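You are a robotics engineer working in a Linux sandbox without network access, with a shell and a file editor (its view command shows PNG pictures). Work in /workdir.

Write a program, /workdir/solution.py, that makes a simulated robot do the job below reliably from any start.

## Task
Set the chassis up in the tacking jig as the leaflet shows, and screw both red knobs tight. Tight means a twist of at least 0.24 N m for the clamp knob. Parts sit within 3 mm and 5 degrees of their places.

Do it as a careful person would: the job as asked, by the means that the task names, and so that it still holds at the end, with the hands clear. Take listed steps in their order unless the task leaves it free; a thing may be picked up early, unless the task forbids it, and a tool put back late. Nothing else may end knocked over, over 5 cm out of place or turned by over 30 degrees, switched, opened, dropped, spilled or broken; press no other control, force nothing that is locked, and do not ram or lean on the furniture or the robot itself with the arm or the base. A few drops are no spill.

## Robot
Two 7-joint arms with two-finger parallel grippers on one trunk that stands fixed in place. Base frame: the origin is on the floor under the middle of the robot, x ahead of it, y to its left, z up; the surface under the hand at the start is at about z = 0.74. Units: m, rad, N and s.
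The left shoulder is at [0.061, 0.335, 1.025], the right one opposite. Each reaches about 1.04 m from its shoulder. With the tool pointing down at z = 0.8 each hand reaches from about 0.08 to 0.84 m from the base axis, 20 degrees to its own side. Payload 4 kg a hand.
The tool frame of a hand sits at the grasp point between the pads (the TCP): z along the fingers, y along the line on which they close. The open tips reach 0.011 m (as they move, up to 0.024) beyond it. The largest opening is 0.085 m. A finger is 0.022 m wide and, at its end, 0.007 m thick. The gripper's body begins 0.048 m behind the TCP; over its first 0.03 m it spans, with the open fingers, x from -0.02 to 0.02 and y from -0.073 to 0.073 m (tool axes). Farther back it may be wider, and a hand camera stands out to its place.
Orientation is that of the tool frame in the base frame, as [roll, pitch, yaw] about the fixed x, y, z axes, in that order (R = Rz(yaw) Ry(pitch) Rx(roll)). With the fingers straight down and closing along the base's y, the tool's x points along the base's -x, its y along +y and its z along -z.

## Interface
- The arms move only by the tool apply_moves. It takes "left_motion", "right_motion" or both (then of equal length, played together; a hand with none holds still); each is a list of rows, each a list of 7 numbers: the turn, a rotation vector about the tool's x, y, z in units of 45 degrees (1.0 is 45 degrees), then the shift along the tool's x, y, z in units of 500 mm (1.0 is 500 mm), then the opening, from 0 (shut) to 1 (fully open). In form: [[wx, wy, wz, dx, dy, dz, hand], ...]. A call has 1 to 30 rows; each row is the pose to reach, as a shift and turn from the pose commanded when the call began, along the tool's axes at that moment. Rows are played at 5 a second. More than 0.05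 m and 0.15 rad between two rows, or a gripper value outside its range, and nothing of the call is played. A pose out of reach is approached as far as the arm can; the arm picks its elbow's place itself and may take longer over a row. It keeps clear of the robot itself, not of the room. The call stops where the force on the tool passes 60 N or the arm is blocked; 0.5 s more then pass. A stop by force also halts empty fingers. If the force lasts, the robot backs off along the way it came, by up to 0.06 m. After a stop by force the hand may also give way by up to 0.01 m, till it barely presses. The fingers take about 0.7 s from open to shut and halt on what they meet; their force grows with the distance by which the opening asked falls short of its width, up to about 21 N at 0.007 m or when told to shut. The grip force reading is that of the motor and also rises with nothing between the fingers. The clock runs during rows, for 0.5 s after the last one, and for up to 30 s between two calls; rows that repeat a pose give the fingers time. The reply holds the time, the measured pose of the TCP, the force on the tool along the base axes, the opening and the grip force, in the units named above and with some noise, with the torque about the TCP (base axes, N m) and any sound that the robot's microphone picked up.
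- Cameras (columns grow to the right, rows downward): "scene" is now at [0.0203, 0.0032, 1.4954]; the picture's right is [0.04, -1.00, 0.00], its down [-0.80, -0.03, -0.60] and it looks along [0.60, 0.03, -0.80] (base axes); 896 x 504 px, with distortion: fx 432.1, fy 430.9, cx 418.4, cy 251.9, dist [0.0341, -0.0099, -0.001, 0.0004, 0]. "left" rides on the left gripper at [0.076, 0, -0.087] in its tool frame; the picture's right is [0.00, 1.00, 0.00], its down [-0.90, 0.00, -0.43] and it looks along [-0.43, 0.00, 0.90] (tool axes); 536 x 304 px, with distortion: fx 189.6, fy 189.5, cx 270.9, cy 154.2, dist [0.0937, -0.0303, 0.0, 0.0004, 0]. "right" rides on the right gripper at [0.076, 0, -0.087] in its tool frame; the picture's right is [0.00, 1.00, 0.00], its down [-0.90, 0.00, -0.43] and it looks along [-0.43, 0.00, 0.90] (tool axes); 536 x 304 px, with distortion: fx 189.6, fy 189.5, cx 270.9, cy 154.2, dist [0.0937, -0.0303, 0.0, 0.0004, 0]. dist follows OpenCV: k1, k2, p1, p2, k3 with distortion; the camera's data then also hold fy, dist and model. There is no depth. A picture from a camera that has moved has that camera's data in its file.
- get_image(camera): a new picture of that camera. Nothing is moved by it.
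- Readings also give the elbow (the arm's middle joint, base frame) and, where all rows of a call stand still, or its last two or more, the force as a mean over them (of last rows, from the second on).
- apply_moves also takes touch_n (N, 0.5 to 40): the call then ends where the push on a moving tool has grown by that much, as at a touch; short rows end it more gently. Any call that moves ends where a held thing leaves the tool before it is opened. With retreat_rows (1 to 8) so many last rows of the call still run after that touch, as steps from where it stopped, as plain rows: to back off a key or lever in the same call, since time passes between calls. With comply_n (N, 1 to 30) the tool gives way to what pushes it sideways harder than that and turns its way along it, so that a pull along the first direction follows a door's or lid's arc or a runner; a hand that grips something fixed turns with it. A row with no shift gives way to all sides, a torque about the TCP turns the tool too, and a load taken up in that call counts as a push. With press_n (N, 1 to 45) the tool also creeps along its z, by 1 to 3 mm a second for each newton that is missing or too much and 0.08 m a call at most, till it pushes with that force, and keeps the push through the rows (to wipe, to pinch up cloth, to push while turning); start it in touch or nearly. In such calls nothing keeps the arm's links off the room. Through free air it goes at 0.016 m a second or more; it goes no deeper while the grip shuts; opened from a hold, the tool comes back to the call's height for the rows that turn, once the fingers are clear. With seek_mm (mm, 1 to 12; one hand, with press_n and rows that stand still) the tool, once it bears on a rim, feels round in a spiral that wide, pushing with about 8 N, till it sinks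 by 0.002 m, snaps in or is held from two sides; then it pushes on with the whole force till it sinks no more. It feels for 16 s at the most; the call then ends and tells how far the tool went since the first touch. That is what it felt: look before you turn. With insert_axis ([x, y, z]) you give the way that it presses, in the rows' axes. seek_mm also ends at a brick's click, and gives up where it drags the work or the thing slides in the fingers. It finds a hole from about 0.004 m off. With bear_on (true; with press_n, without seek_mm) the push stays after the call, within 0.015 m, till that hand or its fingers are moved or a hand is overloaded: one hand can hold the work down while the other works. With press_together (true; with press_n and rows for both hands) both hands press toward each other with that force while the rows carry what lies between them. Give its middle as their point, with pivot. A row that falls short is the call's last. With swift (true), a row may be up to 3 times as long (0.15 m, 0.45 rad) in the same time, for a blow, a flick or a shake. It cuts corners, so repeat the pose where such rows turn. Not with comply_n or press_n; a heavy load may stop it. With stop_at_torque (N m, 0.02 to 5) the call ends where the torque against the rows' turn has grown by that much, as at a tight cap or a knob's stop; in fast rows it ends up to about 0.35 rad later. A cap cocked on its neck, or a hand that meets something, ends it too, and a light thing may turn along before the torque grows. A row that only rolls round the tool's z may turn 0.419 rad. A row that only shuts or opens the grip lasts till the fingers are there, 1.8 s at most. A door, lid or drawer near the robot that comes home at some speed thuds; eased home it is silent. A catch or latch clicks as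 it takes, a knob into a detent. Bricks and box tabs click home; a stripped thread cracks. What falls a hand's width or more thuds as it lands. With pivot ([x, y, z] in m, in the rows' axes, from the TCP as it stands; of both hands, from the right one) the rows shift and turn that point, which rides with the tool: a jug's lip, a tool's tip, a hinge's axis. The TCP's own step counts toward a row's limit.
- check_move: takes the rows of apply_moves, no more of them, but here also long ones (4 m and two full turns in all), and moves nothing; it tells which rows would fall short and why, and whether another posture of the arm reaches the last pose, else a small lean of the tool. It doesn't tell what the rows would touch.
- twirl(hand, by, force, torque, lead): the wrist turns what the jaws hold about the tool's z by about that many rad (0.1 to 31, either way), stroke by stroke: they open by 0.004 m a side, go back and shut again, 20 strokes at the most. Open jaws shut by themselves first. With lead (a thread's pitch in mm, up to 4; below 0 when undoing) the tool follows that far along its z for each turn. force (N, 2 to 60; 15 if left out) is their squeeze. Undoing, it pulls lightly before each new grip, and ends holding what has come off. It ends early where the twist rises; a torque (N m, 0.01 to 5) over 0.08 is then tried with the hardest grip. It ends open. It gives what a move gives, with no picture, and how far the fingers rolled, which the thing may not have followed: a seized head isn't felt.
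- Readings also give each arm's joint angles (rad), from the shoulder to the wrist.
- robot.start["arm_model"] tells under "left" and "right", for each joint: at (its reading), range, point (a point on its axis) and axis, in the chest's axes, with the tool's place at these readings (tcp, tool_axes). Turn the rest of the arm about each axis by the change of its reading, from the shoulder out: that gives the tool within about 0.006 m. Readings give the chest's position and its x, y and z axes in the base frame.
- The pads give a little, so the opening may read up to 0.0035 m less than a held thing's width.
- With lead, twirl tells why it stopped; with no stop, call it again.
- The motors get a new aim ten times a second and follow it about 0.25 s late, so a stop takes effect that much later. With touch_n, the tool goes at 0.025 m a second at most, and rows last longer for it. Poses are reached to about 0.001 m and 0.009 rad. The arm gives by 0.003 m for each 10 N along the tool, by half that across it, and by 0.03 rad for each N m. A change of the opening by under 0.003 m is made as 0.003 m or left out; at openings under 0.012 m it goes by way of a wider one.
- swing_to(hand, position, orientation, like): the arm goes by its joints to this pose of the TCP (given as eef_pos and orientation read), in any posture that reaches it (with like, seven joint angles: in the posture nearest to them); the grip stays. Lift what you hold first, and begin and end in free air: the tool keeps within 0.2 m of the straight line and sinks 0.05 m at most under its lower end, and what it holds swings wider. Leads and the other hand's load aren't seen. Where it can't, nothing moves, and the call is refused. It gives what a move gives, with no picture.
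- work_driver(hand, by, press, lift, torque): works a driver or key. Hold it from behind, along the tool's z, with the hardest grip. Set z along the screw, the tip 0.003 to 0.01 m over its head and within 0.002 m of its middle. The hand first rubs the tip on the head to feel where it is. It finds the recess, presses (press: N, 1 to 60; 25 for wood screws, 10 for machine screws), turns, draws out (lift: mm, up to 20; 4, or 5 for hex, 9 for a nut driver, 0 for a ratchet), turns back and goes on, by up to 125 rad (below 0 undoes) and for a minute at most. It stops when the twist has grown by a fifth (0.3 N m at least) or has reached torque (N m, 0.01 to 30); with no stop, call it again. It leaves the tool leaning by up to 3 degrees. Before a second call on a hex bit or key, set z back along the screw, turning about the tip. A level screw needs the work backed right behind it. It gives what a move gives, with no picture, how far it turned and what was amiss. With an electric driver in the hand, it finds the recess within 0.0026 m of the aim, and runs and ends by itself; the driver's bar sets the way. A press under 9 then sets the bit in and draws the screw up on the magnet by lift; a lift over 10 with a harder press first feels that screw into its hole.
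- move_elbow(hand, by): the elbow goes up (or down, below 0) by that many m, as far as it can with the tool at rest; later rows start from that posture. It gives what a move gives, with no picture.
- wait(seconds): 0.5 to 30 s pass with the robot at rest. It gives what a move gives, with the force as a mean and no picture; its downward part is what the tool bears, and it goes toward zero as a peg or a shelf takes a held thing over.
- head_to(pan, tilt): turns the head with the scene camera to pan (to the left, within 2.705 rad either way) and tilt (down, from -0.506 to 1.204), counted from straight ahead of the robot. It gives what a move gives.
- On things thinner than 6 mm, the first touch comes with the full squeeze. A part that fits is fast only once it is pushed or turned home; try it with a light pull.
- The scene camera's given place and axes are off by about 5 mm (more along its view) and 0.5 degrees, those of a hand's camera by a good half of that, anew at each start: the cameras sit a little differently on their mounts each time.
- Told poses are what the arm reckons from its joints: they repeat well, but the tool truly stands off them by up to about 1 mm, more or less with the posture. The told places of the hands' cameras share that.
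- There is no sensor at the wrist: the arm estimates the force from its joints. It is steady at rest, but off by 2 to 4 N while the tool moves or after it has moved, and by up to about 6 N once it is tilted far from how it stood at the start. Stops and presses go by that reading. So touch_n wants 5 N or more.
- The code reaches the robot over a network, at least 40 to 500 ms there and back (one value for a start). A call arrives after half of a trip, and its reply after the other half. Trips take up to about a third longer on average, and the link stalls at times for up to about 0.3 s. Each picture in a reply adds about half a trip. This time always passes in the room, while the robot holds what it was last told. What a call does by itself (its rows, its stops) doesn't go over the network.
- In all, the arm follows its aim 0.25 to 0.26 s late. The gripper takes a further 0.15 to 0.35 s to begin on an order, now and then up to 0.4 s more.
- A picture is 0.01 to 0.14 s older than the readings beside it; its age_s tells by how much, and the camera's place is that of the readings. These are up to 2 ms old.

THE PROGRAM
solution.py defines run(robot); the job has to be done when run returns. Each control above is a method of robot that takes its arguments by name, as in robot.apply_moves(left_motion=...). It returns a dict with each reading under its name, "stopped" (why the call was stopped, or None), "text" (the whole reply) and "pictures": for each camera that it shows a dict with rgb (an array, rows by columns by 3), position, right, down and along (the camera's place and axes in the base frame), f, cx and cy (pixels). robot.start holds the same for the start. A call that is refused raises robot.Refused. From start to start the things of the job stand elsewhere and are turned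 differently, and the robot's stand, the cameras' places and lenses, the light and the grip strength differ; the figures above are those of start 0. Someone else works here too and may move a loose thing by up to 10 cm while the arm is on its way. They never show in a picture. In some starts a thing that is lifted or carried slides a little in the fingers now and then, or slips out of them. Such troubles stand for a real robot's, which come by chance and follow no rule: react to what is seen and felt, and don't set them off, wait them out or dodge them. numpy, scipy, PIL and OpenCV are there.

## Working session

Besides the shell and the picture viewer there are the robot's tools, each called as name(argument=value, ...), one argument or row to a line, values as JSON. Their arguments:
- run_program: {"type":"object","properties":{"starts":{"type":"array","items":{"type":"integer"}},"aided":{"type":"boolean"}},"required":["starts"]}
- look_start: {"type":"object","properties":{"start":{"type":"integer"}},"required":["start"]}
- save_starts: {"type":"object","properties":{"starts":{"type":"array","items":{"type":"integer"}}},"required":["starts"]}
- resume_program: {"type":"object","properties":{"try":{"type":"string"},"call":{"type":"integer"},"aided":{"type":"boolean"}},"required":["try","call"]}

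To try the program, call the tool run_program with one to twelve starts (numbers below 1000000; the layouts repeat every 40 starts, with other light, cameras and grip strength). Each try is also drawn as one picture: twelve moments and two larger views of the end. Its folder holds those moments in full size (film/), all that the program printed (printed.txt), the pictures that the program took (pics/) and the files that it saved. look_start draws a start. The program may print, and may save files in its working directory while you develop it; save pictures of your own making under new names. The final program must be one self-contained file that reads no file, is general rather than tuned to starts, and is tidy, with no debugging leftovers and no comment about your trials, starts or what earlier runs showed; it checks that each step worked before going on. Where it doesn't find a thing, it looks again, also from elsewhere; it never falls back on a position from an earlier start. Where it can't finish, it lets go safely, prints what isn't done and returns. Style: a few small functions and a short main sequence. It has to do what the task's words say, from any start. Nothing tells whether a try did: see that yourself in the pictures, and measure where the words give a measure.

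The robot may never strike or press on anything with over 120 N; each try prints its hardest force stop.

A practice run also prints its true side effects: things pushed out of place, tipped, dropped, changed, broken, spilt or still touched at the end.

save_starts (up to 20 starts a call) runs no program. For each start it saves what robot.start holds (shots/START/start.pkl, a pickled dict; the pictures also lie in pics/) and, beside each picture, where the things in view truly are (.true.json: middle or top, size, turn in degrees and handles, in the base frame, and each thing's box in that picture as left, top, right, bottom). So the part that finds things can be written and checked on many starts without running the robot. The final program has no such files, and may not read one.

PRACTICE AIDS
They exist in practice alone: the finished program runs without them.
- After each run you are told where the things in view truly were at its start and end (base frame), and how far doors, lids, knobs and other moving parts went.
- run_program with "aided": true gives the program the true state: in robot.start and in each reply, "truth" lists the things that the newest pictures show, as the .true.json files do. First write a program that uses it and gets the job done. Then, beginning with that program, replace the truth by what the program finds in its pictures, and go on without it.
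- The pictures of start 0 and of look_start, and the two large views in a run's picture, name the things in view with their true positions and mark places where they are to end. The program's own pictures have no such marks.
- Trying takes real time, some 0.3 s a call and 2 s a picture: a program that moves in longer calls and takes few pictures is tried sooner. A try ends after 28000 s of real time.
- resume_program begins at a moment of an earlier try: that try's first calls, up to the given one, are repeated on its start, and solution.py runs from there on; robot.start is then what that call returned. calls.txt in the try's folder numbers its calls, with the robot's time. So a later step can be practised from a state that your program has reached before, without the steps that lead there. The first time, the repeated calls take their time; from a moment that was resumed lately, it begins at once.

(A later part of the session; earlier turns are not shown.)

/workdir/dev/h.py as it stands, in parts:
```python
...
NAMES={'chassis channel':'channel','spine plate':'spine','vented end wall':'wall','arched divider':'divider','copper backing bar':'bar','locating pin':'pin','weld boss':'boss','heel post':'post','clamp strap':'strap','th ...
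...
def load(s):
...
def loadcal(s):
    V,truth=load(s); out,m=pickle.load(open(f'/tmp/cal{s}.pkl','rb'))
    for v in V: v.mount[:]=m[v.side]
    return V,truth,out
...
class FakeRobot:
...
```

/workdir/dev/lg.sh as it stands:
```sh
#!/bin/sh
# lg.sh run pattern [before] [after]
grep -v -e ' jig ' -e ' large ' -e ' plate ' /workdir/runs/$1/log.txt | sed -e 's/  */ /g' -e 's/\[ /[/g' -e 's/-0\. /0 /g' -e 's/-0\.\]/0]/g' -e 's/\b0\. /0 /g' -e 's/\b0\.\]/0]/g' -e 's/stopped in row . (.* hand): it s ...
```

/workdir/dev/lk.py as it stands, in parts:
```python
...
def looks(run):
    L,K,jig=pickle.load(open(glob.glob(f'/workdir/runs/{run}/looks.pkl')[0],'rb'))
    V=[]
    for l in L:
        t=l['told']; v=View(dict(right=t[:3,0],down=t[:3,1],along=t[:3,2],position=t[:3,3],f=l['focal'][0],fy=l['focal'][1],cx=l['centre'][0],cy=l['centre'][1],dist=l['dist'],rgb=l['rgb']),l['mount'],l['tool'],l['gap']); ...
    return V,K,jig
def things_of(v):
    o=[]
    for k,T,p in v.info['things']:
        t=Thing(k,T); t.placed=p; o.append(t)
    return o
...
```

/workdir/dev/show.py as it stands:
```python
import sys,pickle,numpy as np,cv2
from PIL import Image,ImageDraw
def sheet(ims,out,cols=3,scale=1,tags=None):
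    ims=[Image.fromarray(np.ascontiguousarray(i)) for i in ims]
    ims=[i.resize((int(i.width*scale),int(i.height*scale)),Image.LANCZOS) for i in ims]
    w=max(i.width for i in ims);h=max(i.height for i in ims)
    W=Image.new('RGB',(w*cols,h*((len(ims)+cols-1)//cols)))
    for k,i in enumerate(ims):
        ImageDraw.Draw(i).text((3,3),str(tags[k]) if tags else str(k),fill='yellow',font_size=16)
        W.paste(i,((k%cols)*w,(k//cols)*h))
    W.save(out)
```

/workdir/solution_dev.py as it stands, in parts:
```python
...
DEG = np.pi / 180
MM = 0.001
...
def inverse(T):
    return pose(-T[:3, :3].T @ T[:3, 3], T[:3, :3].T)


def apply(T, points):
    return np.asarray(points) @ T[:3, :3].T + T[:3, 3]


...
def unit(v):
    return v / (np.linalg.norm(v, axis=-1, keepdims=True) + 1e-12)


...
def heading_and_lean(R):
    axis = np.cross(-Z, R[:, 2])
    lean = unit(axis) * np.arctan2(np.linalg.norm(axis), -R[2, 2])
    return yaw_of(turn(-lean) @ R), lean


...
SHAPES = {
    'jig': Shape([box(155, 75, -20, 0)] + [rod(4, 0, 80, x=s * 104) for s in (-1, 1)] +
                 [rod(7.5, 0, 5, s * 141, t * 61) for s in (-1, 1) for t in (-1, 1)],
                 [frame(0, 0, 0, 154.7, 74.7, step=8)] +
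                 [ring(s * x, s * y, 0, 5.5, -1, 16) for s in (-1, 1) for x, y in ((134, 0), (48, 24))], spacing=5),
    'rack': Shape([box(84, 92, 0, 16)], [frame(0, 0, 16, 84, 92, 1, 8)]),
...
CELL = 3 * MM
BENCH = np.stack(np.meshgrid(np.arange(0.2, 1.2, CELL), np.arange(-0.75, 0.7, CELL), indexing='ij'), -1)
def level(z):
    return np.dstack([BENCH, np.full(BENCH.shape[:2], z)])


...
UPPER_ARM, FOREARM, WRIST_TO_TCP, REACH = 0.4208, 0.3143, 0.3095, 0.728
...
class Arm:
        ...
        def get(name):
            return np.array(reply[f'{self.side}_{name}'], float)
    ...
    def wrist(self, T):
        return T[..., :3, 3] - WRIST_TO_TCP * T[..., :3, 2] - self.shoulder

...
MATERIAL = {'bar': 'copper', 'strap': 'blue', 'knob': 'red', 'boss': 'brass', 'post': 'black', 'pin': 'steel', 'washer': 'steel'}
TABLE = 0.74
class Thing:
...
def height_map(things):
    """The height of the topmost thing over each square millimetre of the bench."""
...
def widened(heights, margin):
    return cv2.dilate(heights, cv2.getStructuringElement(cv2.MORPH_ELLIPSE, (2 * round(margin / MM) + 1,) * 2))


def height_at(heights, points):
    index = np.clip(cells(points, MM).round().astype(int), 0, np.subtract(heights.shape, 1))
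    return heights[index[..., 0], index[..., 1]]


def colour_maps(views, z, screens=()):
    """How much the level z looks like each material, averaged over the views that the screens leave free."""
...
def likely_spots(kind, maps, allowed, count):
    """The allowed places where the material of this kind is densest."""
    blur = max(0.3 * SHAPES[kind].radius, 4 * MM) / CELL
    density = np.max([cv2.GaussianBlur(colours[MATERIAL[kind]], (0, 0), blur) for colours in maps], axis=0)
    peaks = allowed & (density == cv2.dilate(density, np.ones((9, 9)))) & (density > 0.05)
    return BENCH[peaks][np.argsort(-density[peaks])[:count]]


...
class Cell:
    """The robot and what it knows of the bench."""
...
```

```bash
cd /workdir/dev; cat > t9.py <<'E'
from lk import *
for run in sys.argv[1:]:
    L,K,jig=pickle.load(open(f'/workdir/runs/{run}/looks.pkl','rb'))
    cell=Cell(FakeRobot(int(run.split('start')[1])%40))
    err=[]
    for i,l in enumerate(L):
        arm=cell.arms[l['side']=='right']; j=np.array(l['reply'][l['side']+'_joint angles']); el=np.array(l['reply'][l['side']+'_elbow'])-arm.shoulder
        w=arm.wrist(l['tool']); r=np.linalg.norm(w); al=min((r*r+UPPER_ARM**2-FOREARM**2)/(2*r),UPPER_ARM); up=unit(Z-w*w[2]/r**2)
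        e=al*w/r+np.sqrt(UPPER_ARM**2-al**2)*up; side=np.cross(up,w/r); d=el-al*w/r
        err.append((i+1,arm.sign,np.arccos(e[2]/UPPER_ARM),j[1],j[0],np.arctan2(d@side,d@up)/DEG,r))
    err=np.array(err)
    for s in (1,-1):
        e=err[err[:,1]==s]; print(run,s,'swivel',e[:,5].round().astype(int)[::3],'j2 min',e[:,3].min(),e[:,2].min().round(2))
E
python t9.py 013_start2 013_start4 013_start8
```

```text
013_start2 1 swivel [-12  26  16  20  14  30  22  25  27  33  41  22  23  26  39  33  34  41] j2 min 0.293 0.21
013_start2 -1 swivel [ 10 -28 -16 -25 -18 -49 -42 -46 -53 -55 -64 -52 -61 -54 -79] j2 min -1.445 0.23
013_start4 1 swivel [-8 26 19 23 17 43 41 34 34 56 57 50 52 34 34 35 35 37 37 39 36 51 51 47 46 55 53 41 11 18  8] j2 min 0.269 0.11
013_start4 -1 swivel [ 14 -23 -14 -20 -12 -51 -49 -41 -41 -41 -40 -40 -38 -37 -36 -32 -31 -25 -25 -16] j2 min 0.215 0.1
013_start8 1 swivel [-1 37 24 30 22 41 27 29 47  7 37 34  8  7 15  3  3  8 15  2  4 36 27 17 21 18 18 18 18 21 20 23 21 41 40 48 46] j2 min 0.251 0.21
013_start8 -1 swivel [ 10 -28 -16 -23 -15 -15 -29 -41 -18 -13 -27 -14 -21 -15 -28 -32 -27 -20 -41 -40 -40] j2 min 0.312 0.21
```

```bash
cd /workdir/dev; cat > t9.py <<'E'
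from lk import *
run=sys.argv[1]
L,K,jig=pickle.load(open(f'/workdir/runs/{run}/looks.pkl','rb'))
for i,l in enumerate(L):
    if l['side']==sys.argv[2] and i>=int(sys.argv[3]) and i<int(sys.argv[4]): print(i+1,l['reply']['time'],l['tool'][:3,3],(heading_and_lean(l['tool'][:3,:3])[1]/DEG).round(),np.array(l['reply'][l['side']+'_joint angles']))
E
python t9.py 013_start2 right 15 60; W=200 ./lg.sh 013_start2 'PLAN|TROUBLE|drive'; python lk.py 013_start8 kept 62 63 64 65 66 67 114 115
```

```text
19 96.3 [ 0.449 -0.181  0.93 ] [  0. -12.   0.] [-0.019  0.325 -0.562  1.965  0.4    0.749 -0.775]
20 98.9 [ 0.581 -0.181  0.93 ] [ -0. -18.   0.] [ 0.005  0.524 -0.49   1.679  0.534  0.763 -0.75 ]
21 101.2 [ 0.7   -0.181  0.931] [  0. -25.   0.] [ 0.033  0.695 -0.438  1.408  0.621  0.745 -0.71 ]
22 103.6 [ 0.81  -0.181  0.93 ] [ -0. -38.   0.] [ 0.11   0.82  -0.291  1.248  0.744  0.543 -0.784]
23 106.8 [ 0.81  -0.421  0.929] [  0. -38.   0.] [-0.445  0.845 -0.553  1.3    0.654  0.471 -0.304]
24 109.2 [ 0.7   -0.421  0.931] [  0. -25.   0.] [-0.55   0.717 -0.651  1.457  0.576  0.691 -0.251]
25 111.5 [ 0.58  -0.421  0.93 ] [ -0. -18.   0.] [-0.702  0.55  -0.731  1.735  0.508  0.714 -0.243]
26 114.1 [ 0.45  -0.42   0.929] [ -0. -12.   0.] [-0.953  0.354 -0.869  2.016  0.372  0.709 -0.115]
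27 148.1 [ 0.737 -0.233  0.866] [  7. -30.   0.] [-0.188  0.822 -0.531  1.499  0.764  0.45  -0.483]
28 150.2 [ 0.768 -0.171  0.869] [  7. -30.   0.] [-0.042  0.888 -0.504  1.325  0.742  0.552 -0.515]
31 192.5 [ 0.802 -0.088  0.819] [ 20. -11.   0.] [ 0.014  1.302 -0.855  0.59   0.579  1.121  0.679]
32 195.1 [ 0.776 -0.023  0.816] [ 20. -11.   0.] [ 0.091  1.278 -0.843  0.672  0.607  1.052  0.548]
33 207.7 [ 0.379 -0.071  0.793] [-16. -16.   0.] [ 1.1    0.674  0.187  1.967  0.476  0.628 -2.138]
52 337.7 [ 0.745 -0.483  0.851] [-3. -7.  0.] [ 2.623 -1.134  2.285  0.852  0.827  1.279 -0.37 ]
53 339.9 [ 0.801 -0.439  0.837] [-2. -7.  0.] [ 2.824 -1.286  2.281  0.457  0.852  1.419 -0.288]
54 357.4 [ 0.813 -0.443  0.804] [-2. -7.  0.] [ 2.824 -1.445  1.723  0.36   1.421  1.508 -0.298]
[32] PLAN bar right 1.6 lean [22.5 22.5] head 61 -45 [-5.43 0 29.27] swing 0 from [0.79 0 0.75] to [0.38 -0.07 0.74] stop 195.1
--
[35] PLAN bar left 1.46 lean [7.5 7.5] head -58 0 [31.22 0 30.93] swing 0 from [0.48 -0.01 0.75] to [0.67 0.07 0.76] seat 230.0
--
[41] PLAN bar left 1.32 lean [7.5 7.5] head -45 0 [27.22 0 30.93] swing 0 from [0.39 -0.08 0.75] to [0.67 -0.07 0.76] seat 260.9
--
[47] PLAN pin left 0.34 lean [0 0] head -45 -90 [0 0 39.15] swing 0 from [0.54 -0.15 0.76] to [0.65 0.05 0.75] seat 301.8
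--
[53] PLAN pin right 0.77 lean [7.5 7.5] head -15 90 [0.76 -0.2 38.93] swing 0 from [0.81 -0.44 0.76] to [0.69 -0.05 0.75] seat 339.9
--
[53] drive right [0.71 -0.11 0.84] [0.69 -0.05 0.83] [3.06, -1.396, 1.571, 0.798, 1.375, 1.604, 0.548] None 604, 0.548]
--
[54] TROUBLE the right arm did not get through: out of reach
--
[74] PLAN pin right 0.77 lean [7.5 7.5] head -15 90 [0.76 -0.2 38.93] swing 0 from [0.81 -0.44 0.76] to [0.69 -0.05 0.75] seat 472.0
--
[74] drive right [0.71 -0.12 0.85] [0.69 -0.05 0.83] [3.063, -1.37, 1.595, 0.778, 1.347, 1.611, 0.543] None .611, 0.543]
--
[75] TROUBLE the right arm did not get through: out of reach
--
[95] PLAN pin right 0.77 lean [7.5 7.5] head -15 90 [0.76 -0.2 38.93] swing 0 from [0.81 -0.44 0.76] to [0.69 -0.05 0.75] seat 602.7
--
[95] drive right [0.71 -0.11 0.85] [0.69 -0.05 0.83] [3.06, -1.377, 1.578, 0.791, 1.36, 1.609, 0.543] None 09, 0.543]
--
[96] TROUBLE the right arm did not get through: out of reach
```

View /workdir/v/a.png

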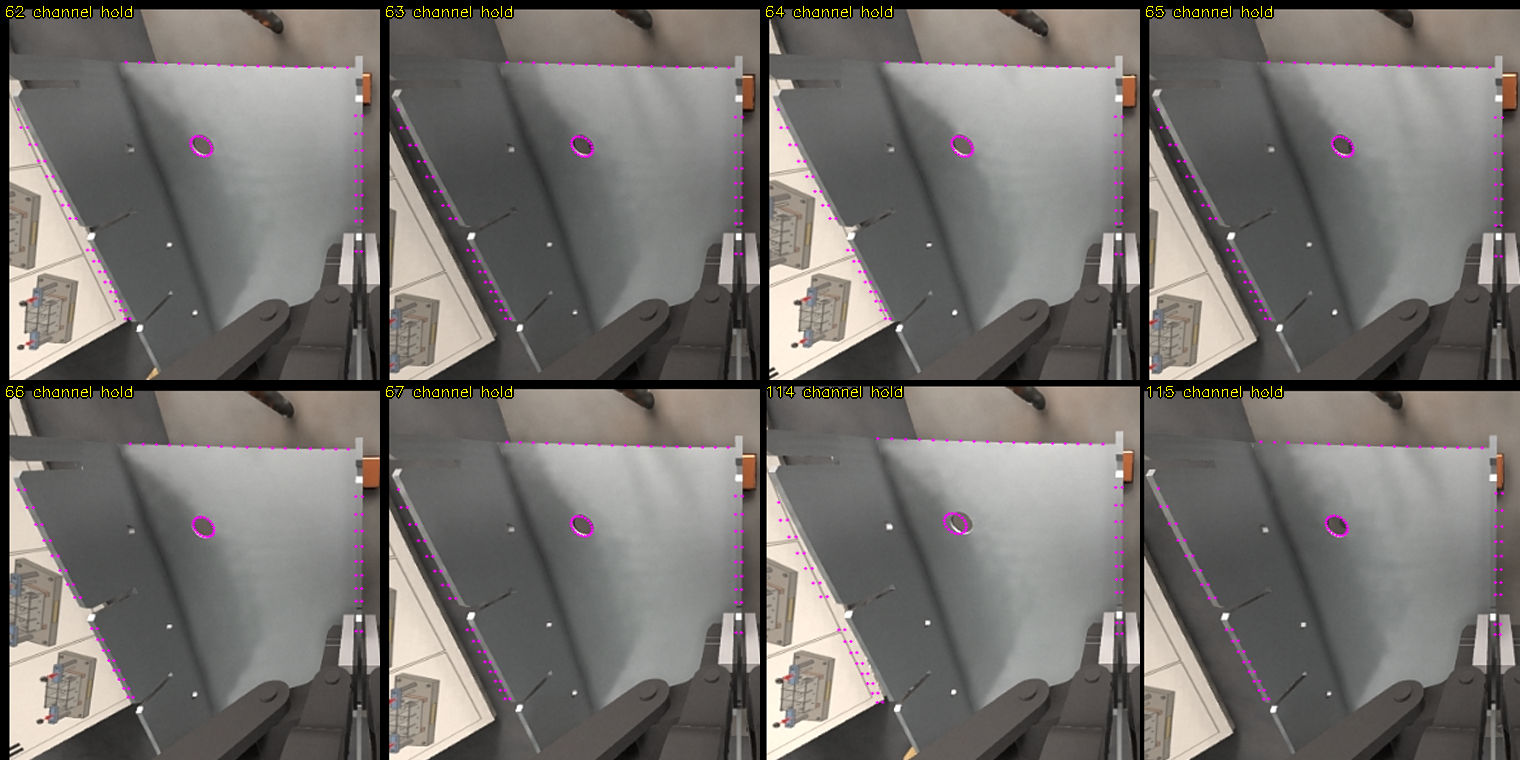

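```bash
cd /workdir/dev; W=260 ./lg.sh 013_start8 'small post|close|TROUBLE|pull' ; echo; W=220 ./lg.sh 013_start3 'TROUBLE' 7 0 | head -40; echo;  W=220 ./lg.sh 013_start0 'TROUBLE' 4 0 | head -20
```

```text
[26] small post 0.79 [0.9 -0.36 0.77] 0; 0.40 [0.94 0.21 0.75] 90; 0.37 [0.95 -0.43 0.75] 90;
[32] close post 0.79 [0.9 -0.36 0.77] 0; 0.37 [0.96 0.2 0.75] 90; 0.34 [0.95 -0.44 0.75] 90; 0.33 [0.99 -0.39 0.77] 0;
--
[68] TROUBLE the channel did not go into its seat
--
[84] small post 0.74 [0.9 -0.36 0.77] 0; 0.69 [0.69 -0.37 0.77] 0; 0.37 [0.93 0.21 0.75] 90;
--
[89] TROUBLE the left arm did not get through: out of reach
--
[105] small post 0.76 [0.9 -0.36 0.77] 0; 0.39 [0.93 0.21 0.75] 90; 0.34 [0.98 -0.39 0.77] 0;
[111] close post 0.76 [0.9 -0.36 0.77] 0; 0.40 [0.94 0.21 0.75] 90; 0.32 [0.98 -0.4 0.75] 90; 0.32 [0.96 -0.43 0.75] 90;
--
[131] pull [-37.96 -1.82 0 ] [-37.2 -2.4 0.6] [1.1 -0.4 -1.1]
--
[170] TROUBLE no post was found

[26] small post 0.73 [0.73 -0.03 0.77] 0; 0.61 [0.77 -0.18 0.77] 0; 0.31 [0.96 -0.45 0.84] 89;
[26] small pin 0.66 [0.41 -0.23 0.76] 0; 0.63 [0.54 -0.42 0.76] 0; 0.37 [0.62 0.16 0.78] 0;
[26] small washer 0.66 [0.67 -0.33 0.77] 0; 0.65 [0.67 -0.27 0.77] 0; 0.43 [0.54 -0.41 0.76] 0;
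[28] again bar 0.87 [-0.02 -0.23 0.21] tilt 0 2 TRUE [0.7 -0.3 0.4] t0
[28] PLAN bar left 1.38 lean [-7.5 -7.5] head 17 0 [27.22 0 30.93] swing 0 from [0.45 -0.08 0.75] to [0.62 0.12 0.76] seat 161.4
[28] down [0.48 -0.43 -0.13] None
[28] gap 0.0159 [0.1 0.6 0.3]
[28] TROUBLE the bar slipped out of the fingers
--
[44] small post 0.70 [0.73 -0.03 0.77] 0; 0.60 [0.77 -0.18 0.77] 0;
[44] small pin 0.63 [0.54 -0.42 0.76] 0; 0.62 [0.41 -0.23 0.76] 0; 0.37 [0.62 0.16 0.78] 0;
[44] small washer 0.66 [0.67 -0.33 0.77] 0; 0.65 [0.67 -0.27 0.77] 0; 0.42 [0.54 -0.41 0.76] 0;
[46] again bar 0.88 [0.07 -0.04 0.42] tilt 0 2 TRUE [0.8 0.2 0.9] t0
[46] PLAN bar left 1.38 lean [-7.5 -7.5] head 22 0 [27.22 0 30.93] swing 0 from [0.45 -0.08 0.75] to [0.62 0.12 0.76] seat 266.7
[46] down [-0.27 -0.12 -0.18] None
[46] gap 0.0 [0.9 0.6 0.6]
[46] TROUBLE the fingers did not get hold of the bar

[36] lower [0.84 0.44 -0.35] [-0.04 -0.41 0.07] [0.1 -2.1 1. ] False
[36] draw [-2.65 0.16 -0.66] [3.2 -0.8 1.1] False
[38] SEAT bar 0.9 [0.46 -1.05 0.64][-3.8 0.9 0.3] TRUE [-0.8 -0.6 -0.1] t0
[40] again bar 0.91 [-0.48 -0.52 -0.22] tilt 4 2 TRUE [-0.3 -0.1 -0.1] t0
[40] TROUBLE a part is out of reach or has too little room around it
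--
[56] small post 0.81 [0.56 -0.28 0.77] 0; 0.77 [0.79 -0.03 0.77] 0;
[56] small pin 0.71 [0.6 -0.29 0.76] 0; 0.71 [0.53 -0.38 0.76] 0; 0.34 [0.62 -0.06 0.78] 0;
[56] small washer 0.70 [0.66 -0.31 0.77] 0; 0.68 [0.67 -0.26 0.77] 0; 0.45 [0.6 -0.29 0.76] 0;
[58] again bar 0.92 [-0.39 0.15 -0.71] tilt 4 2 TRUE [-0.6 -0.2 0.7] t0
[58] TROUBLE a part is out of reach or has too little room around it
--
[74] small post 0.80 [0.56 -0.28 0.77] 0; 0.76 [0.79 -0.03 0.77] 0;
[74] small pin 0.73 [0.53 -0.39 0.76] 0; 0.71 [0.6 -0.29 0.76] 0; 0.33 [0.62 -0.06 0.78] 0;
[74] small washer 0.71 [0.66 -0.31 0.77] 0; 0.69 [0.67 -0.26 0.77] 0; 0.46 [0.6 -0.29 0.76] 0;
[76] again bar 0.92 [-0.61 0.1 -0.39] tilt 4 2 TRUE [-0.4 -0.3 0.1] t0
[76] TROUBLE a part is out of reach or has too little room around it
```

```bash
cd /workdir/dev; W=150 ./lg.sh 013_start3 'hold ' | sed -e 's/hold //' | awk '{print}' | head -60; cat h.py
```

```text
[46] TROUBLE the fingers did not get of the bar
--
[65] 0.86 [0.27 -1.01 0 ][0 0 0.1] | 0.99 [-2.25 -0.75 -0.37][0 -4.2 -0.5] 0.0159 TRUE [-0.4 -0.6 0.5] t0
[66] 0.84 [-0.29 0.25 0 ][0 0 0.2] | 0.85 [-2.49 0.57 -0.53][0 -3.3 -0.3] 0.0159 TRUE [0.6 -0.9 1.1] t0
--
[71] 0.83 [-0.62 -0.97 0 ][0 0 0.3] | 0.88 [-2.63 -0.85 0.39][0 -2.5 0.1] 0.0159 TRUE [0.7 -0.8 0.6] t0
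[72] 0.87 [-0.03 0.32 0 ][0 0 0.1] | 0.91 [-1.06 0.42 -0.22][0 -1.6 -0.1] 0.0159 TRUE [0.9 0.2 0.9] t0
--
[77] 0.84 [-0.43 -0.36 0 ][0 0 0] | 0.89 [-0.96 -0.36 0.41][0.1 -1.2 0 ] 0.0159 TRUE [0.4 0.2 -0.1] t0
[78] 0.78 [0.06 -0.12 0 ][0 0 0] | 0.58 [0.47 -0.15 1.19][0 3.7 0 ] 0.0159 TRUE [0.5 0.7 0.9] t0
--
[83] 0.87 [-0.27 -0.47 0 ][0 0 0] | 0.75 [-0.81 -0.47 0.49][0 -0.4 0 ] 0.0157 TRUE [0.4 0.5 0.7] t0
[84] 0.8 [0.27 0.17 0 ][0 0 0] | 0.62 [1.84 0.2 0.97][-0.1 7.7 0 ] 0.0157 TRUE [0.3 1.3 0.8] t0
--
[89] 0.99 [-1.84 -0.02 -0.31][1.1 -0.4 0.4] | 0.99 [-1.89 0.05 -0.02][0.6 -0.4 0.4] 0.002 TRUE [-0.6 -0.1 -1. ] t1
[90] 0.93 [0.06 0.57 1.17][0 0.3 -0.3] | 0.93 [0.04 0.66 1.38][-0.2 0.3 -0.3] 0.002 TRUE [0.4 -1. 0 ] t0
--
[95] 0.96 [-0.75 -0.85 0 ][0 0 0] | 0.96 [-1.1 -0.85 0.36][-0.1 0.1 0 ] 0.0157 TRUE [0.9 -0.3 0.3] t1
[96] 0.85 [-0.38 -0.29 0 ][0 0 0] | 0.86 [0.44 -0.09 -1.31][0 1. 0] 0.0157 TRUE [1.4 -0.5 0 ] t1
--
[101] 0.96 [-0.52 -0.78 0 ][0 0 0] | 0.98 [-0.34 -0.75 -0.38][-0.1 -0.5 0 ] 0.0157 TRUE [0.7 -0.3 0 ] t0
[102] 0.9 [-0.16 -0.01 0 ][0 0 0] | 0.92 [-0.25 0.01 -0.05][-0.1 -1.6 0 ] 0.0157 TRUE [1.3 -0.3 -0.3] t0
--
[109] 0.97 [-0.01 -0.66 0 ][0 0 0.3] | 1.0 [0.01 -0.63 -0.49][-0.1 0.1 0.3] 0.002 TRUE [0.2 -0.6 0.1] t0
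[110] 0.83 [-0.13 -0.44 0 ][0 0 0.1] | 0.87 [-0.2 -0.9 -1.63][-0.1 1.4 0 ] 0.002 TRUE [0.5 -0.1 0.3] t0
--
[115] 0.91 [0.01 -0.48 0 ][0 0 0.1] | 0.97 [1.01 1.1 1.07][0.1 -1.1 0 ] 0.002 TRUE [-0.2 -0.5 0.9] t1
[116] 1.0 [-0.27 -0.02 0 ][0 0 0] | 0.91 [-0.04 1.49 1.2 ][0.1 -0.9 -0.1] 0.002 TRUE [0.5 0 0.5] t0
--
[121] 0.68 [-0.04 -0.61 0 ][0 0 0.1] | 0.86 [-0.7 0.83 0.81][0.1 -0.2 0.1] 0.002 TRUE [-0.9 -0.5 -0.2] t0
[122] 0.82 [-0.25 -0.13 0 ][0 0 0.1] | 0.91 [-0.62 1.32 1. ][0.1 -0.4 0.1] 0.002 TRUE [-0.5 -0.5 0 ] t0
--
[127] 0.68 [0 -0.61 0 ][0 0 0] | 0.91 [-0.92 0.72 0.77][0.1 0 0 ] 0.002 TRUE [-0.8 -0.3 0.4] t0
[128] 0.91 [-0.04 0.03 0 ][0 0 0] | 0.9 [-0.48 -0.13 0.5 ][0 -0.5 0.1] 0.002 TRUE [0 0.7 1.3] t0
--
[133] 0.79 [0.17 0.65 0 ][0 0 0.2] | 0.91 [-0.08 1.76 1.54][0.1 -2.1 0.4] 0.002 TRUE [0.9 0.1 0.5] t1
[134] 0.71 [0.23 0.24 0 ][0 0 -0.1] | 0.88 [0.09 1.34 1.4 ][0.1 -1.7 0.2] 0.002 TRUE [0.6 0.2 -0.3] t1
--
[139] 0.97 [-0.54 0.46 0 ][0 0 0] | 1.0 [-0.53 0.51 -0.51][-0.2 -1. -0.1] 0.0177 TRUE [0.7 -0.4 0.6] t0
[140] 0.97 [0.23 -0.04 0 ][0 0 0] | 0.79 [1.53 0.44 -0.02][-0.3 1.9 -0.1] 0.0177 TRUE [0.4 -0.6 1.1] t0
--
[145] 0.93 [-0.72 -0.31 0 ][0 0 0] | 1.0 [-0.48 -0.35 -0.88][-0.3 -1. -0.1] 0.0177 TRUE [0.4 0.2 0.6] t1
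[146] 0.89 [0.09 0.17 0 ][0 0 -0.1] | 0.66 [0.91 0.73 1.21][-0.1 3.6 0 ] 0.0177 TRUE [0.6 0.4 0.6] t1
--
[151] 0.66 [1.2 0.79 0 ][0 0 0.6] | 0.93 [-0.83 0.68 4.31][-0.1 -1.1 0.4] 0.0249 TRUE [-262.7 -507.6 -128.3] t0
[152] 0.86 [-0.28 -0.09 0 ][0 0 0.2] | 0.92 [-0.86 -0.13 1.05][0 -0.1 0.2] 0.0249 TRUE [-263. -506.3 -105.7] t0
--
[157] 0.89 [-0.2 0.52 0 ][0 0 -0.1] | 0.89 [-1.04 0.47 2.01][0 -1.6 -0.3] 0.0252 TRUE [0.5 -0.3 0.4] t0
[158] 0.9 [-0.76 -0.05 0 ][0 0 -0.1] | 0.94 [-1.5 -0.11 1.6 ][0 -1.2 -0.3] 0.0252 TRUE [0 -0.4 1.3] t0
--
[163] 0.71 [-0.14 -0.42 0 ][0 0 0] | 0.69 [-0.66 -0.48 0.61][0 -0.8 0 ] 0.0229 TRUE [0.5 0.9 0.5] t1
[164] 0.7 [-0.34 -0.23 0 ][0 0 0] | 0.68 [-0.44 -0.23 0.02][0 0.8 0 ] 0.0229 TRUE [0.9 0.8 0.5] t1
--
[169] 0.92 [-0.37 -0.16 0 ][0 0 0] | 0.87 [-1.22 -0.26 1.09][0 0.7 0 ] 0.0229 TRUE [1.2 207.2 -51.5] t0
[170] 0.87 [-0.06 -0.26 0 ][0 0 0] | 0.87 [-0.9 -0.33 1.15][0 0 0] 0.0229 TRUE [0.4 208.9 -27.2] t0
--
[175] 0.9 [-0.35 -0.49 0 ][0 0 0] | 0.97 [-1.2 -0.54 0.88][0 -2.3 0 ] 0.0319 
[176] 0.88 [0.05 0.13 0 ][0 0 0] | 0.92 [-1.12 0.05 1.37][0.1 -2.2 0 ] 0.0319 
--
[181] 0.66 [-0.04 -0.51 0 ][0 0 0] | 0.62 [-1.23 -0.56 1.51][0 -0.7 -0.1] 0.0307 
import pickle,json,time,sys,glob,os
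sys.path.insert(0,'/workdir/dev')
from show import sheet
exec(compile(''.join(open(f).read() for f in sorted(glob.glob('/workdir/dev/p[0-9]_*.py'))),'/workdir/solution_dev.py','exec'))
open('/workdir/solution_dev.py','w').write(''.join(open(f).read() for f in sorted(glob.glob('/workdir/dev/p[0-9]_*.py'))))
np.set_printoptions(precision=3,suppress=True,linewidth=170)
NAMES={'chassis channel':'channel','spine plate':'spine','vented end wall':'wall','arched divider':'divider','copper backing bar':'bar','locating pin':'pin','weld boss':'boss','heel post':'post','clamp strap':'strap','thick washer':'washer','clamp knob':'knob'}
STARTS=[0,5,7,9,10,15,18,22,24,25,26,38,39]
def load(s):
    f=[f for f in sorted(glob.glob(f'/workdir/runs/01[0-2]_start{s}/shots.pkl'))][-1]
    S=pickle.load(open(f,'rb')); mounts={k:np.zeros(6) for k in ('left','right','scene')}
    V=[]; truth=[]
    for p in S:
        v=View(p,mounts[p['side']],p['T'],p['gap']); v.side=p['side']; v.tag=p['tag']; V.append(v)
        for t in p['truth'] or []:
            k=NAMES.get(t['name'],t['name'])
            if not any(u['kind']==k and np.allclose(u['centre'],t['centre'],atol=0.004) for u in truth): truth.append(dict(t,kind=k))
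    return V,truth
def overlay(v,P,scale=4,margin=10,size=None):
    u=v.project(P); lo=np.maximum(u.min(0)-margin,0).astype(int); hi=np.minimum(u.max(0)+margin,v.size).astype(int)
    if size: scale=size/max(hi-lo)
    im=cv2.resize(v.rgb[lo[1]:hi[1],lo[0]:hi[0]].astype(np.uint8),None,fx=scale,fy=scale,interpolation=cv2.INTER_CUBIC)
    for p in (u-lo+.5)*scale-.5: cv2.circle(im,(int(p[0]*16),int(p[1]*16)),14,(255,0,255),-1,cv2.LINE_AA,4)
    return im
def loadcal(s):
    V,truth=load(s); out,m=pickle.load(open(f'/tmp/cal{s}.pkl','rb'))
    for v in V: v.mount[:]=m[v.side]
    return V,truth,out
def rect(v,o,ex,ey,w,h,res=0.001,step=0.05):
    a=np.arange(-w/2,w/2,res); b=np.arange(-h/2,h/2,res); A,B=np.meshgrid(a,b)
    im=sample(v.rgb,v.project(np.array(o)+A[...,None]*ex+B[...,None]*ey)).astype(np.uint8)
    for k in range(-20,21):
        x=int(round((k*step+w/2)/res)); y=int(round((k*step+h/2)/res)); c=(255,0,0) if k==0 else (0,255,255)
        if 0<=x<im.shape[1]: im[::5,x]=c
        if 0<=y<im.shape[0]: im[y,::5]=c
    return im
class FakeRobot:
    def __init__(s,st): s.start=pickle.load(open(f'/workdir/shots/{st}/start.pkl','rb'))
```

```bash
cd /workdir/dev; W=220 ./lg.sh 013_start3 'small bar|PLAN bar|again bar'; cat > t9.py <<'E'
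from lk import *
run=sys.argv[1]
L,K,jig=pickle.load(open(f'/workdir/runs/{run}/looks.pkl','rb'))
last=None
for i,l in enumerate(L[:int(sys.argv[3])]):
    c=[(t['centre'],t.get('turn'),t.get('tilt')) for t in l['truth'] or [] if sys.argv[2] in t['name']]
    if c and c!=last: print(i+1,l['reply']['time'],c)
    last=c or last
E
python t9.py 013_start3 bar 66; python t9.py 013_start8 post 30; python lk.py 013_start8 raw 23 24 25 20
```

```text
[26] small bar 0.89 [0.57 -0.27 0.74] 10; 0.88 [0.45 -0.08 0.75] 0; 0.31 [0.78 0.39 0.77] 0;
--
[28] again bar 0.87 [-0.02 -0.23 0.21] tilt 0 2 TRUE [0.7 -0.3 0.4] t0
[28] PLAN bar left 1.38 lean [-7.5 -7.5] head 17 0 [27.22 0 30.93] swing 0 from [0.45 -0.08 0.75] to [0.62 0.12 0.76] seat 161.4
--
[44] small bar 0.89 [0.45 -0.08 0.74] 0; 0.89 [0.57 -0.27 0.75] 10;
--
[46] again bar 0.88 [0.07 -0.04 0.42] tilt 0 2 TRUE [0.8 0.2 0.9] t0
[46] PLAN bar left 1.38 lean [-7.5 -7.5] head 22 0 [27.22 0 30.93] swing 0 from [0.45 -0.08 0.75] to [0.62 0.12 0.76] seat 266.7
--
[62] small bar 0.88 [0.57 -0.27 0.74] 0; 0.84 [0.44 0.02 0.74] 0;
--
[64] again bar 0.86 [0.58 0.19 0.58] tilt 0 2 TRUE [0.2 -0.2 1. ] t0
[64] PLAN bar left 1.37 lean [-7.5 -7.5] head 22 0 [27.22 0 30.93] swing 0 from [0.44 0.02 0.75] to [0.62 0.12 0.76] seat 370.0
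--
[70] again bar 0.89 [-0.45 -1.06 0.74] tilt 0 2 TRUE [1. 0.8 0.5] t0
[70] PLAN bar right 1.41 lean [-7.5 -7.5] head 48 0 [27.22 0 30.93] swing 0 from [0.57 -0.27 0.75] to [0.62 -0.02 0.76] seat 411.0
1 19.4 [([0.447, -0.083, 0.746], None, 0), ([0.573, -0.274, 0.746], None, 0)]
29 176.4 [([0.448, -0.079, 0.746], None, 0), ([0.573, -0.274, 0.746], None, 0)]
47 280.5 [([0.437, 0.019, 0.746], None, 0), ([0.573, -0.274, 0.746], None, 0)]
65 381.7 [([0.62, 0.122, 0.797], None, 0), ([0.573, -0.274, 0.746], None, 0)]
66 383.5 [([0.62, 0.121, 0.772], None, 0), ([0.573, -0.274, 0.746], None, 0)]
1 18.6 [([0.692, -0.369, 0.775], None, 0), ([0.895, -0.362, 0.775], None, 0)]
```

View /workdir/v/a.png

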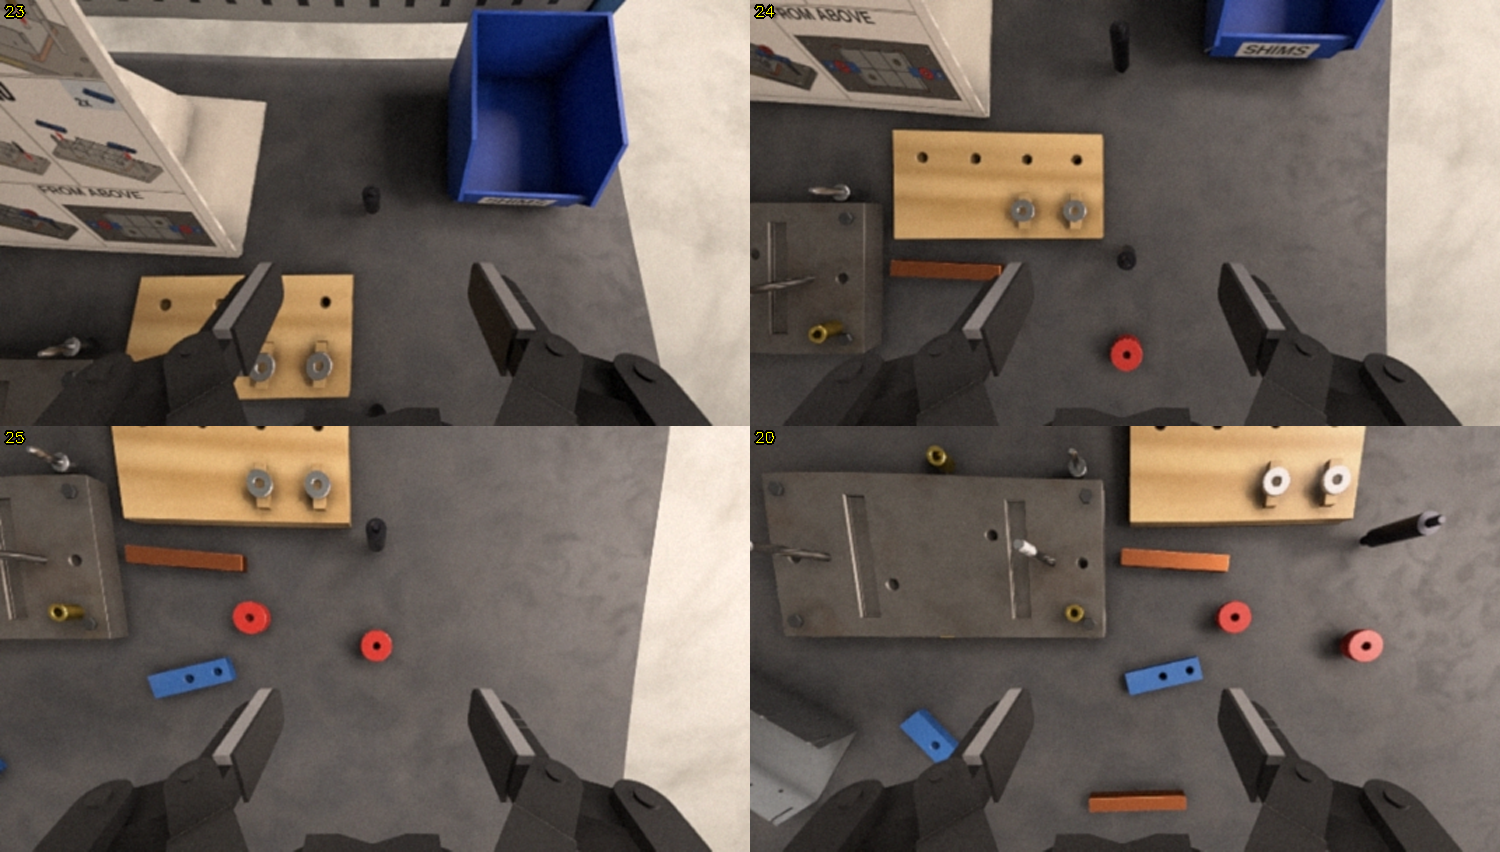

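```bash
cd /workdir/dev; cat > t10.py <<'E'
from lk import *
# ranks of true things among candidate spots
import h
def old(kind, maps, allowed, count): return likely_spots(kind,maps,allowed,count)
def new(kind, maps, allowed, count):
    blur = max(0.3 * SHAPES[kind].radius, 4 * MM) / CELL
    density = np.max([cv2.GaussianBlur(c[MATERIAL[kind]], (0, 0), blur)-0.8*cv2.GaussianBlur(c[MATERIAL[kind]], (0, 0), 4*blur) for c in maps], axis=0)
    peaks = allowed & (density == cv2.dilate(density, np.ones((9, 9)))) & (density > 0.03)
    return BENCH[peaks][np.argsort(-density[peaks])[:count]]
def case(run,i0):
    if 'start' in run:
        V,K,jig=looks(run); views=V[i0:i0+16]; things=things_of(V[i0+16]); truth=[]
        for v in views:
            for t in v.info['truth'] or []:
                k=NAMES.get(t['name'],t['name'])
                if not any(u['kind']==k and np.allclose(u['centre'],t['centre'],atol=0.004) for u in truth): truth.append(dict(t,kind=k))
        if not any(t.kind=='bin' for t in things): things=things_of(V[i0+30])
    else:
        V,truth,out=loadcal(int(run)); views=[v for v in V if v.tag=='sweep' or 'sw' in str(v.tag)][-16:] or V[-16:]; things=[Thing(k,T) for k,T in pickle.load(open(f'/tmp/things{run}.pkl','rb'))]; jig=things[0].T
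    right, ahead, _ = np.moveaxis(apply(inverse(jig), level(TABLE)), -1, 0)
    bench = (abs(right - 0.03) < 0.62) & (-0.37 < ahead) & (ahead < 0.41)
    screens=[t for t in things if t.kind in ('leaflet','bin')]
    maps = [colour_maps(views, TABLE + z, screens) for z in (0.01, 0.028, 0.05)]
    allowed = bench & (height_at(widened(height_map(screens), 0.006), BENCH) < TABLE + MM)
    s=f'{run} {i0}: '
    for kind in MATERIAL:
        s+=kind+' '
        for f in (old,new):
            sp=f(kind,maps,allowed,60); r=[]
            for t in truth:
                if t['kind']==kind:
                    d=np.linalg.norm(sp-t['centre'][:2],axis=1)<0.5*SHAPES[kind].radius+0.009; r.append(int(np.argmax(d))+1 if d.any() else 99)
            s+=str(max(r,default=0))+'/'
        s=s[:-1]+'  '
    print(s,flush=True)
for a in sys.argv[1:]:
    r,*i=a.split(':'); case(r,int(i[0]) if i else 10)
E
nproc; ls /tmp/things* /tmp/cal* | wc -l; cat t4b.py | head -40; python t10.py 013_start8 013_start8:68 013_start8:89 013_start0 013_start1 013_start2 013_start3 013_start4
```

```text
2
26
from lk import *
import h
h.log=lambda *a:None
for s in [int(a) for a in sys.argv[1:]]:
    V,truth,out=loadcal(s); cell=Cell(FakeRobot(s)); cell.jig=pickle.load(open(f'/tmp/things{s}.pkl','rb'))[0][1]; cell.things=[Thing('jig',cell.jig)]
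    h.sweep=lambda cell:[v for v in V if v.tag=='survey']
    h.close_views=lambda cell,arm,p,R,d=0:[v for v in V if v.tag in('survey','cal')]
    survey(cell); pickle.dump([(t.kind,t.T) for t in cell.things],open(f'/tmp/things{s}.pkl','wb'))
    print(s,len(cell.things),[f"{t['kind']} {t['centre']}" for t in truth if t['kind'] in GRIPS and min([np.linalg.norm(u.middle-t['centre']) for u in cell.things if u.kind==t['kind']]+[1])>0.005])
013_start8 10: bar 2/2  strap 2/2  knob 0/0  boss 2/2  post 8/2  pin 2/15  washer 20/5  
013_start8 68: bar 2/2  strap 2/2  knob 0/0  boss 2/2  post 6/2  pin 2/3  washer 12/6  
013_start8 89: bar 2/2  strap 2/2  knob 0/0  boss 2/2  post 7/2  pin 3/8  washer 14/7  
013_start0 10: bar 2/2  strap 2/2  knob 0/0  boss 2/2  post 2/2  pin 2/2  washer 32/18  
013_start1 10: bar 2/2  strap 2/2  knob 0/0  boss 2/2  post 2/2  pin 2/2  washer 25/14  
013_start2 10: bar 2/2  strap 2/1  knob 0/0  boss 2/2  post 2/2  pin 2/2  washer 29/21  
013_start3 10: bar 2/2  strap 1/1  knob 0/0  boss 2/2  post 2/2  pin 2/2  washer 25/9  
013_start4 10: bar 2/2  strap 2/2  knob 0/0  boss 2/2  post 2/2  pin 2/2  washer 21/12  
```

```bash
cd /workdir/dev; sed -i "s/views=\[v for v in V if v.tag=='sweep' or 'sw' in str(v.tag)\]\[-16:\] or V\[-16:\]/views=[v for v in V if v.tag=='survey']/" t10.py; python t10.py 0 5 7 9 10 15 18 22 24 25 26 38 39
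```

```text
0 10: bar 2/2  strap 2/1  knob 0/0  boss 2/2  post 2/2  pin 2/2  washer 31/18  
5 10: bar 2/2  strap 2/2  knob 0/0  boss 2/2  post 5/2  pin 2/7  washer 21/12  
7 10: bar 2/2  strap 2/2  knob 0/0  boss 2/2  post 2/2  pin 2/21  washer 33/1  
9 10: bar 2/2  strap 1/1  knob 0/0  boss 2/2  post 2/2  pin 2/3  washer 29/21  
10 10: bar 2/2  strap 2/2  knob 0/0  boss 2/2  post 2/2  pin 2/2  washer 19/12  
15 10: bar 2/2  strap 2/2  knob 0/0  boss 2/2  post 2/2  pin 2/2  washer 31/20  
18 10: bar 2/2  strap 1/1  knob 0/0  boss 2/2  post 6/2  pin 2/12  washer 19/4  
22 10: bar 2/2  strap 2/1  knob 0/0  boss 2/2  post 2/2  pin 2/2  washer 41/9  
24 10: bar 2/2  strap 2/2  knob 0/0  boss 2/2  post 5/2  pin 3/2  washer 54/19  
25 10: bar 2/2  strap 1/1  knob 0/0  boss 2/2  post 99/99  pin 4/3  washer 47/25  
26 10: bar 2/2  strap 2/2  knob 0/0  boss 2/2  post 2/2  pin 2/3  washer 25/12  
38 10: bar 2/2  strap 1/1  knob 0/0  boss 2/2  post 2/2  pin 2/2  washer 29/13  
39 10: bar 2/2  strap 2/2  knob 0/0  boss 2/2  post 2/2  pin 2/4  washer 26/19  
```

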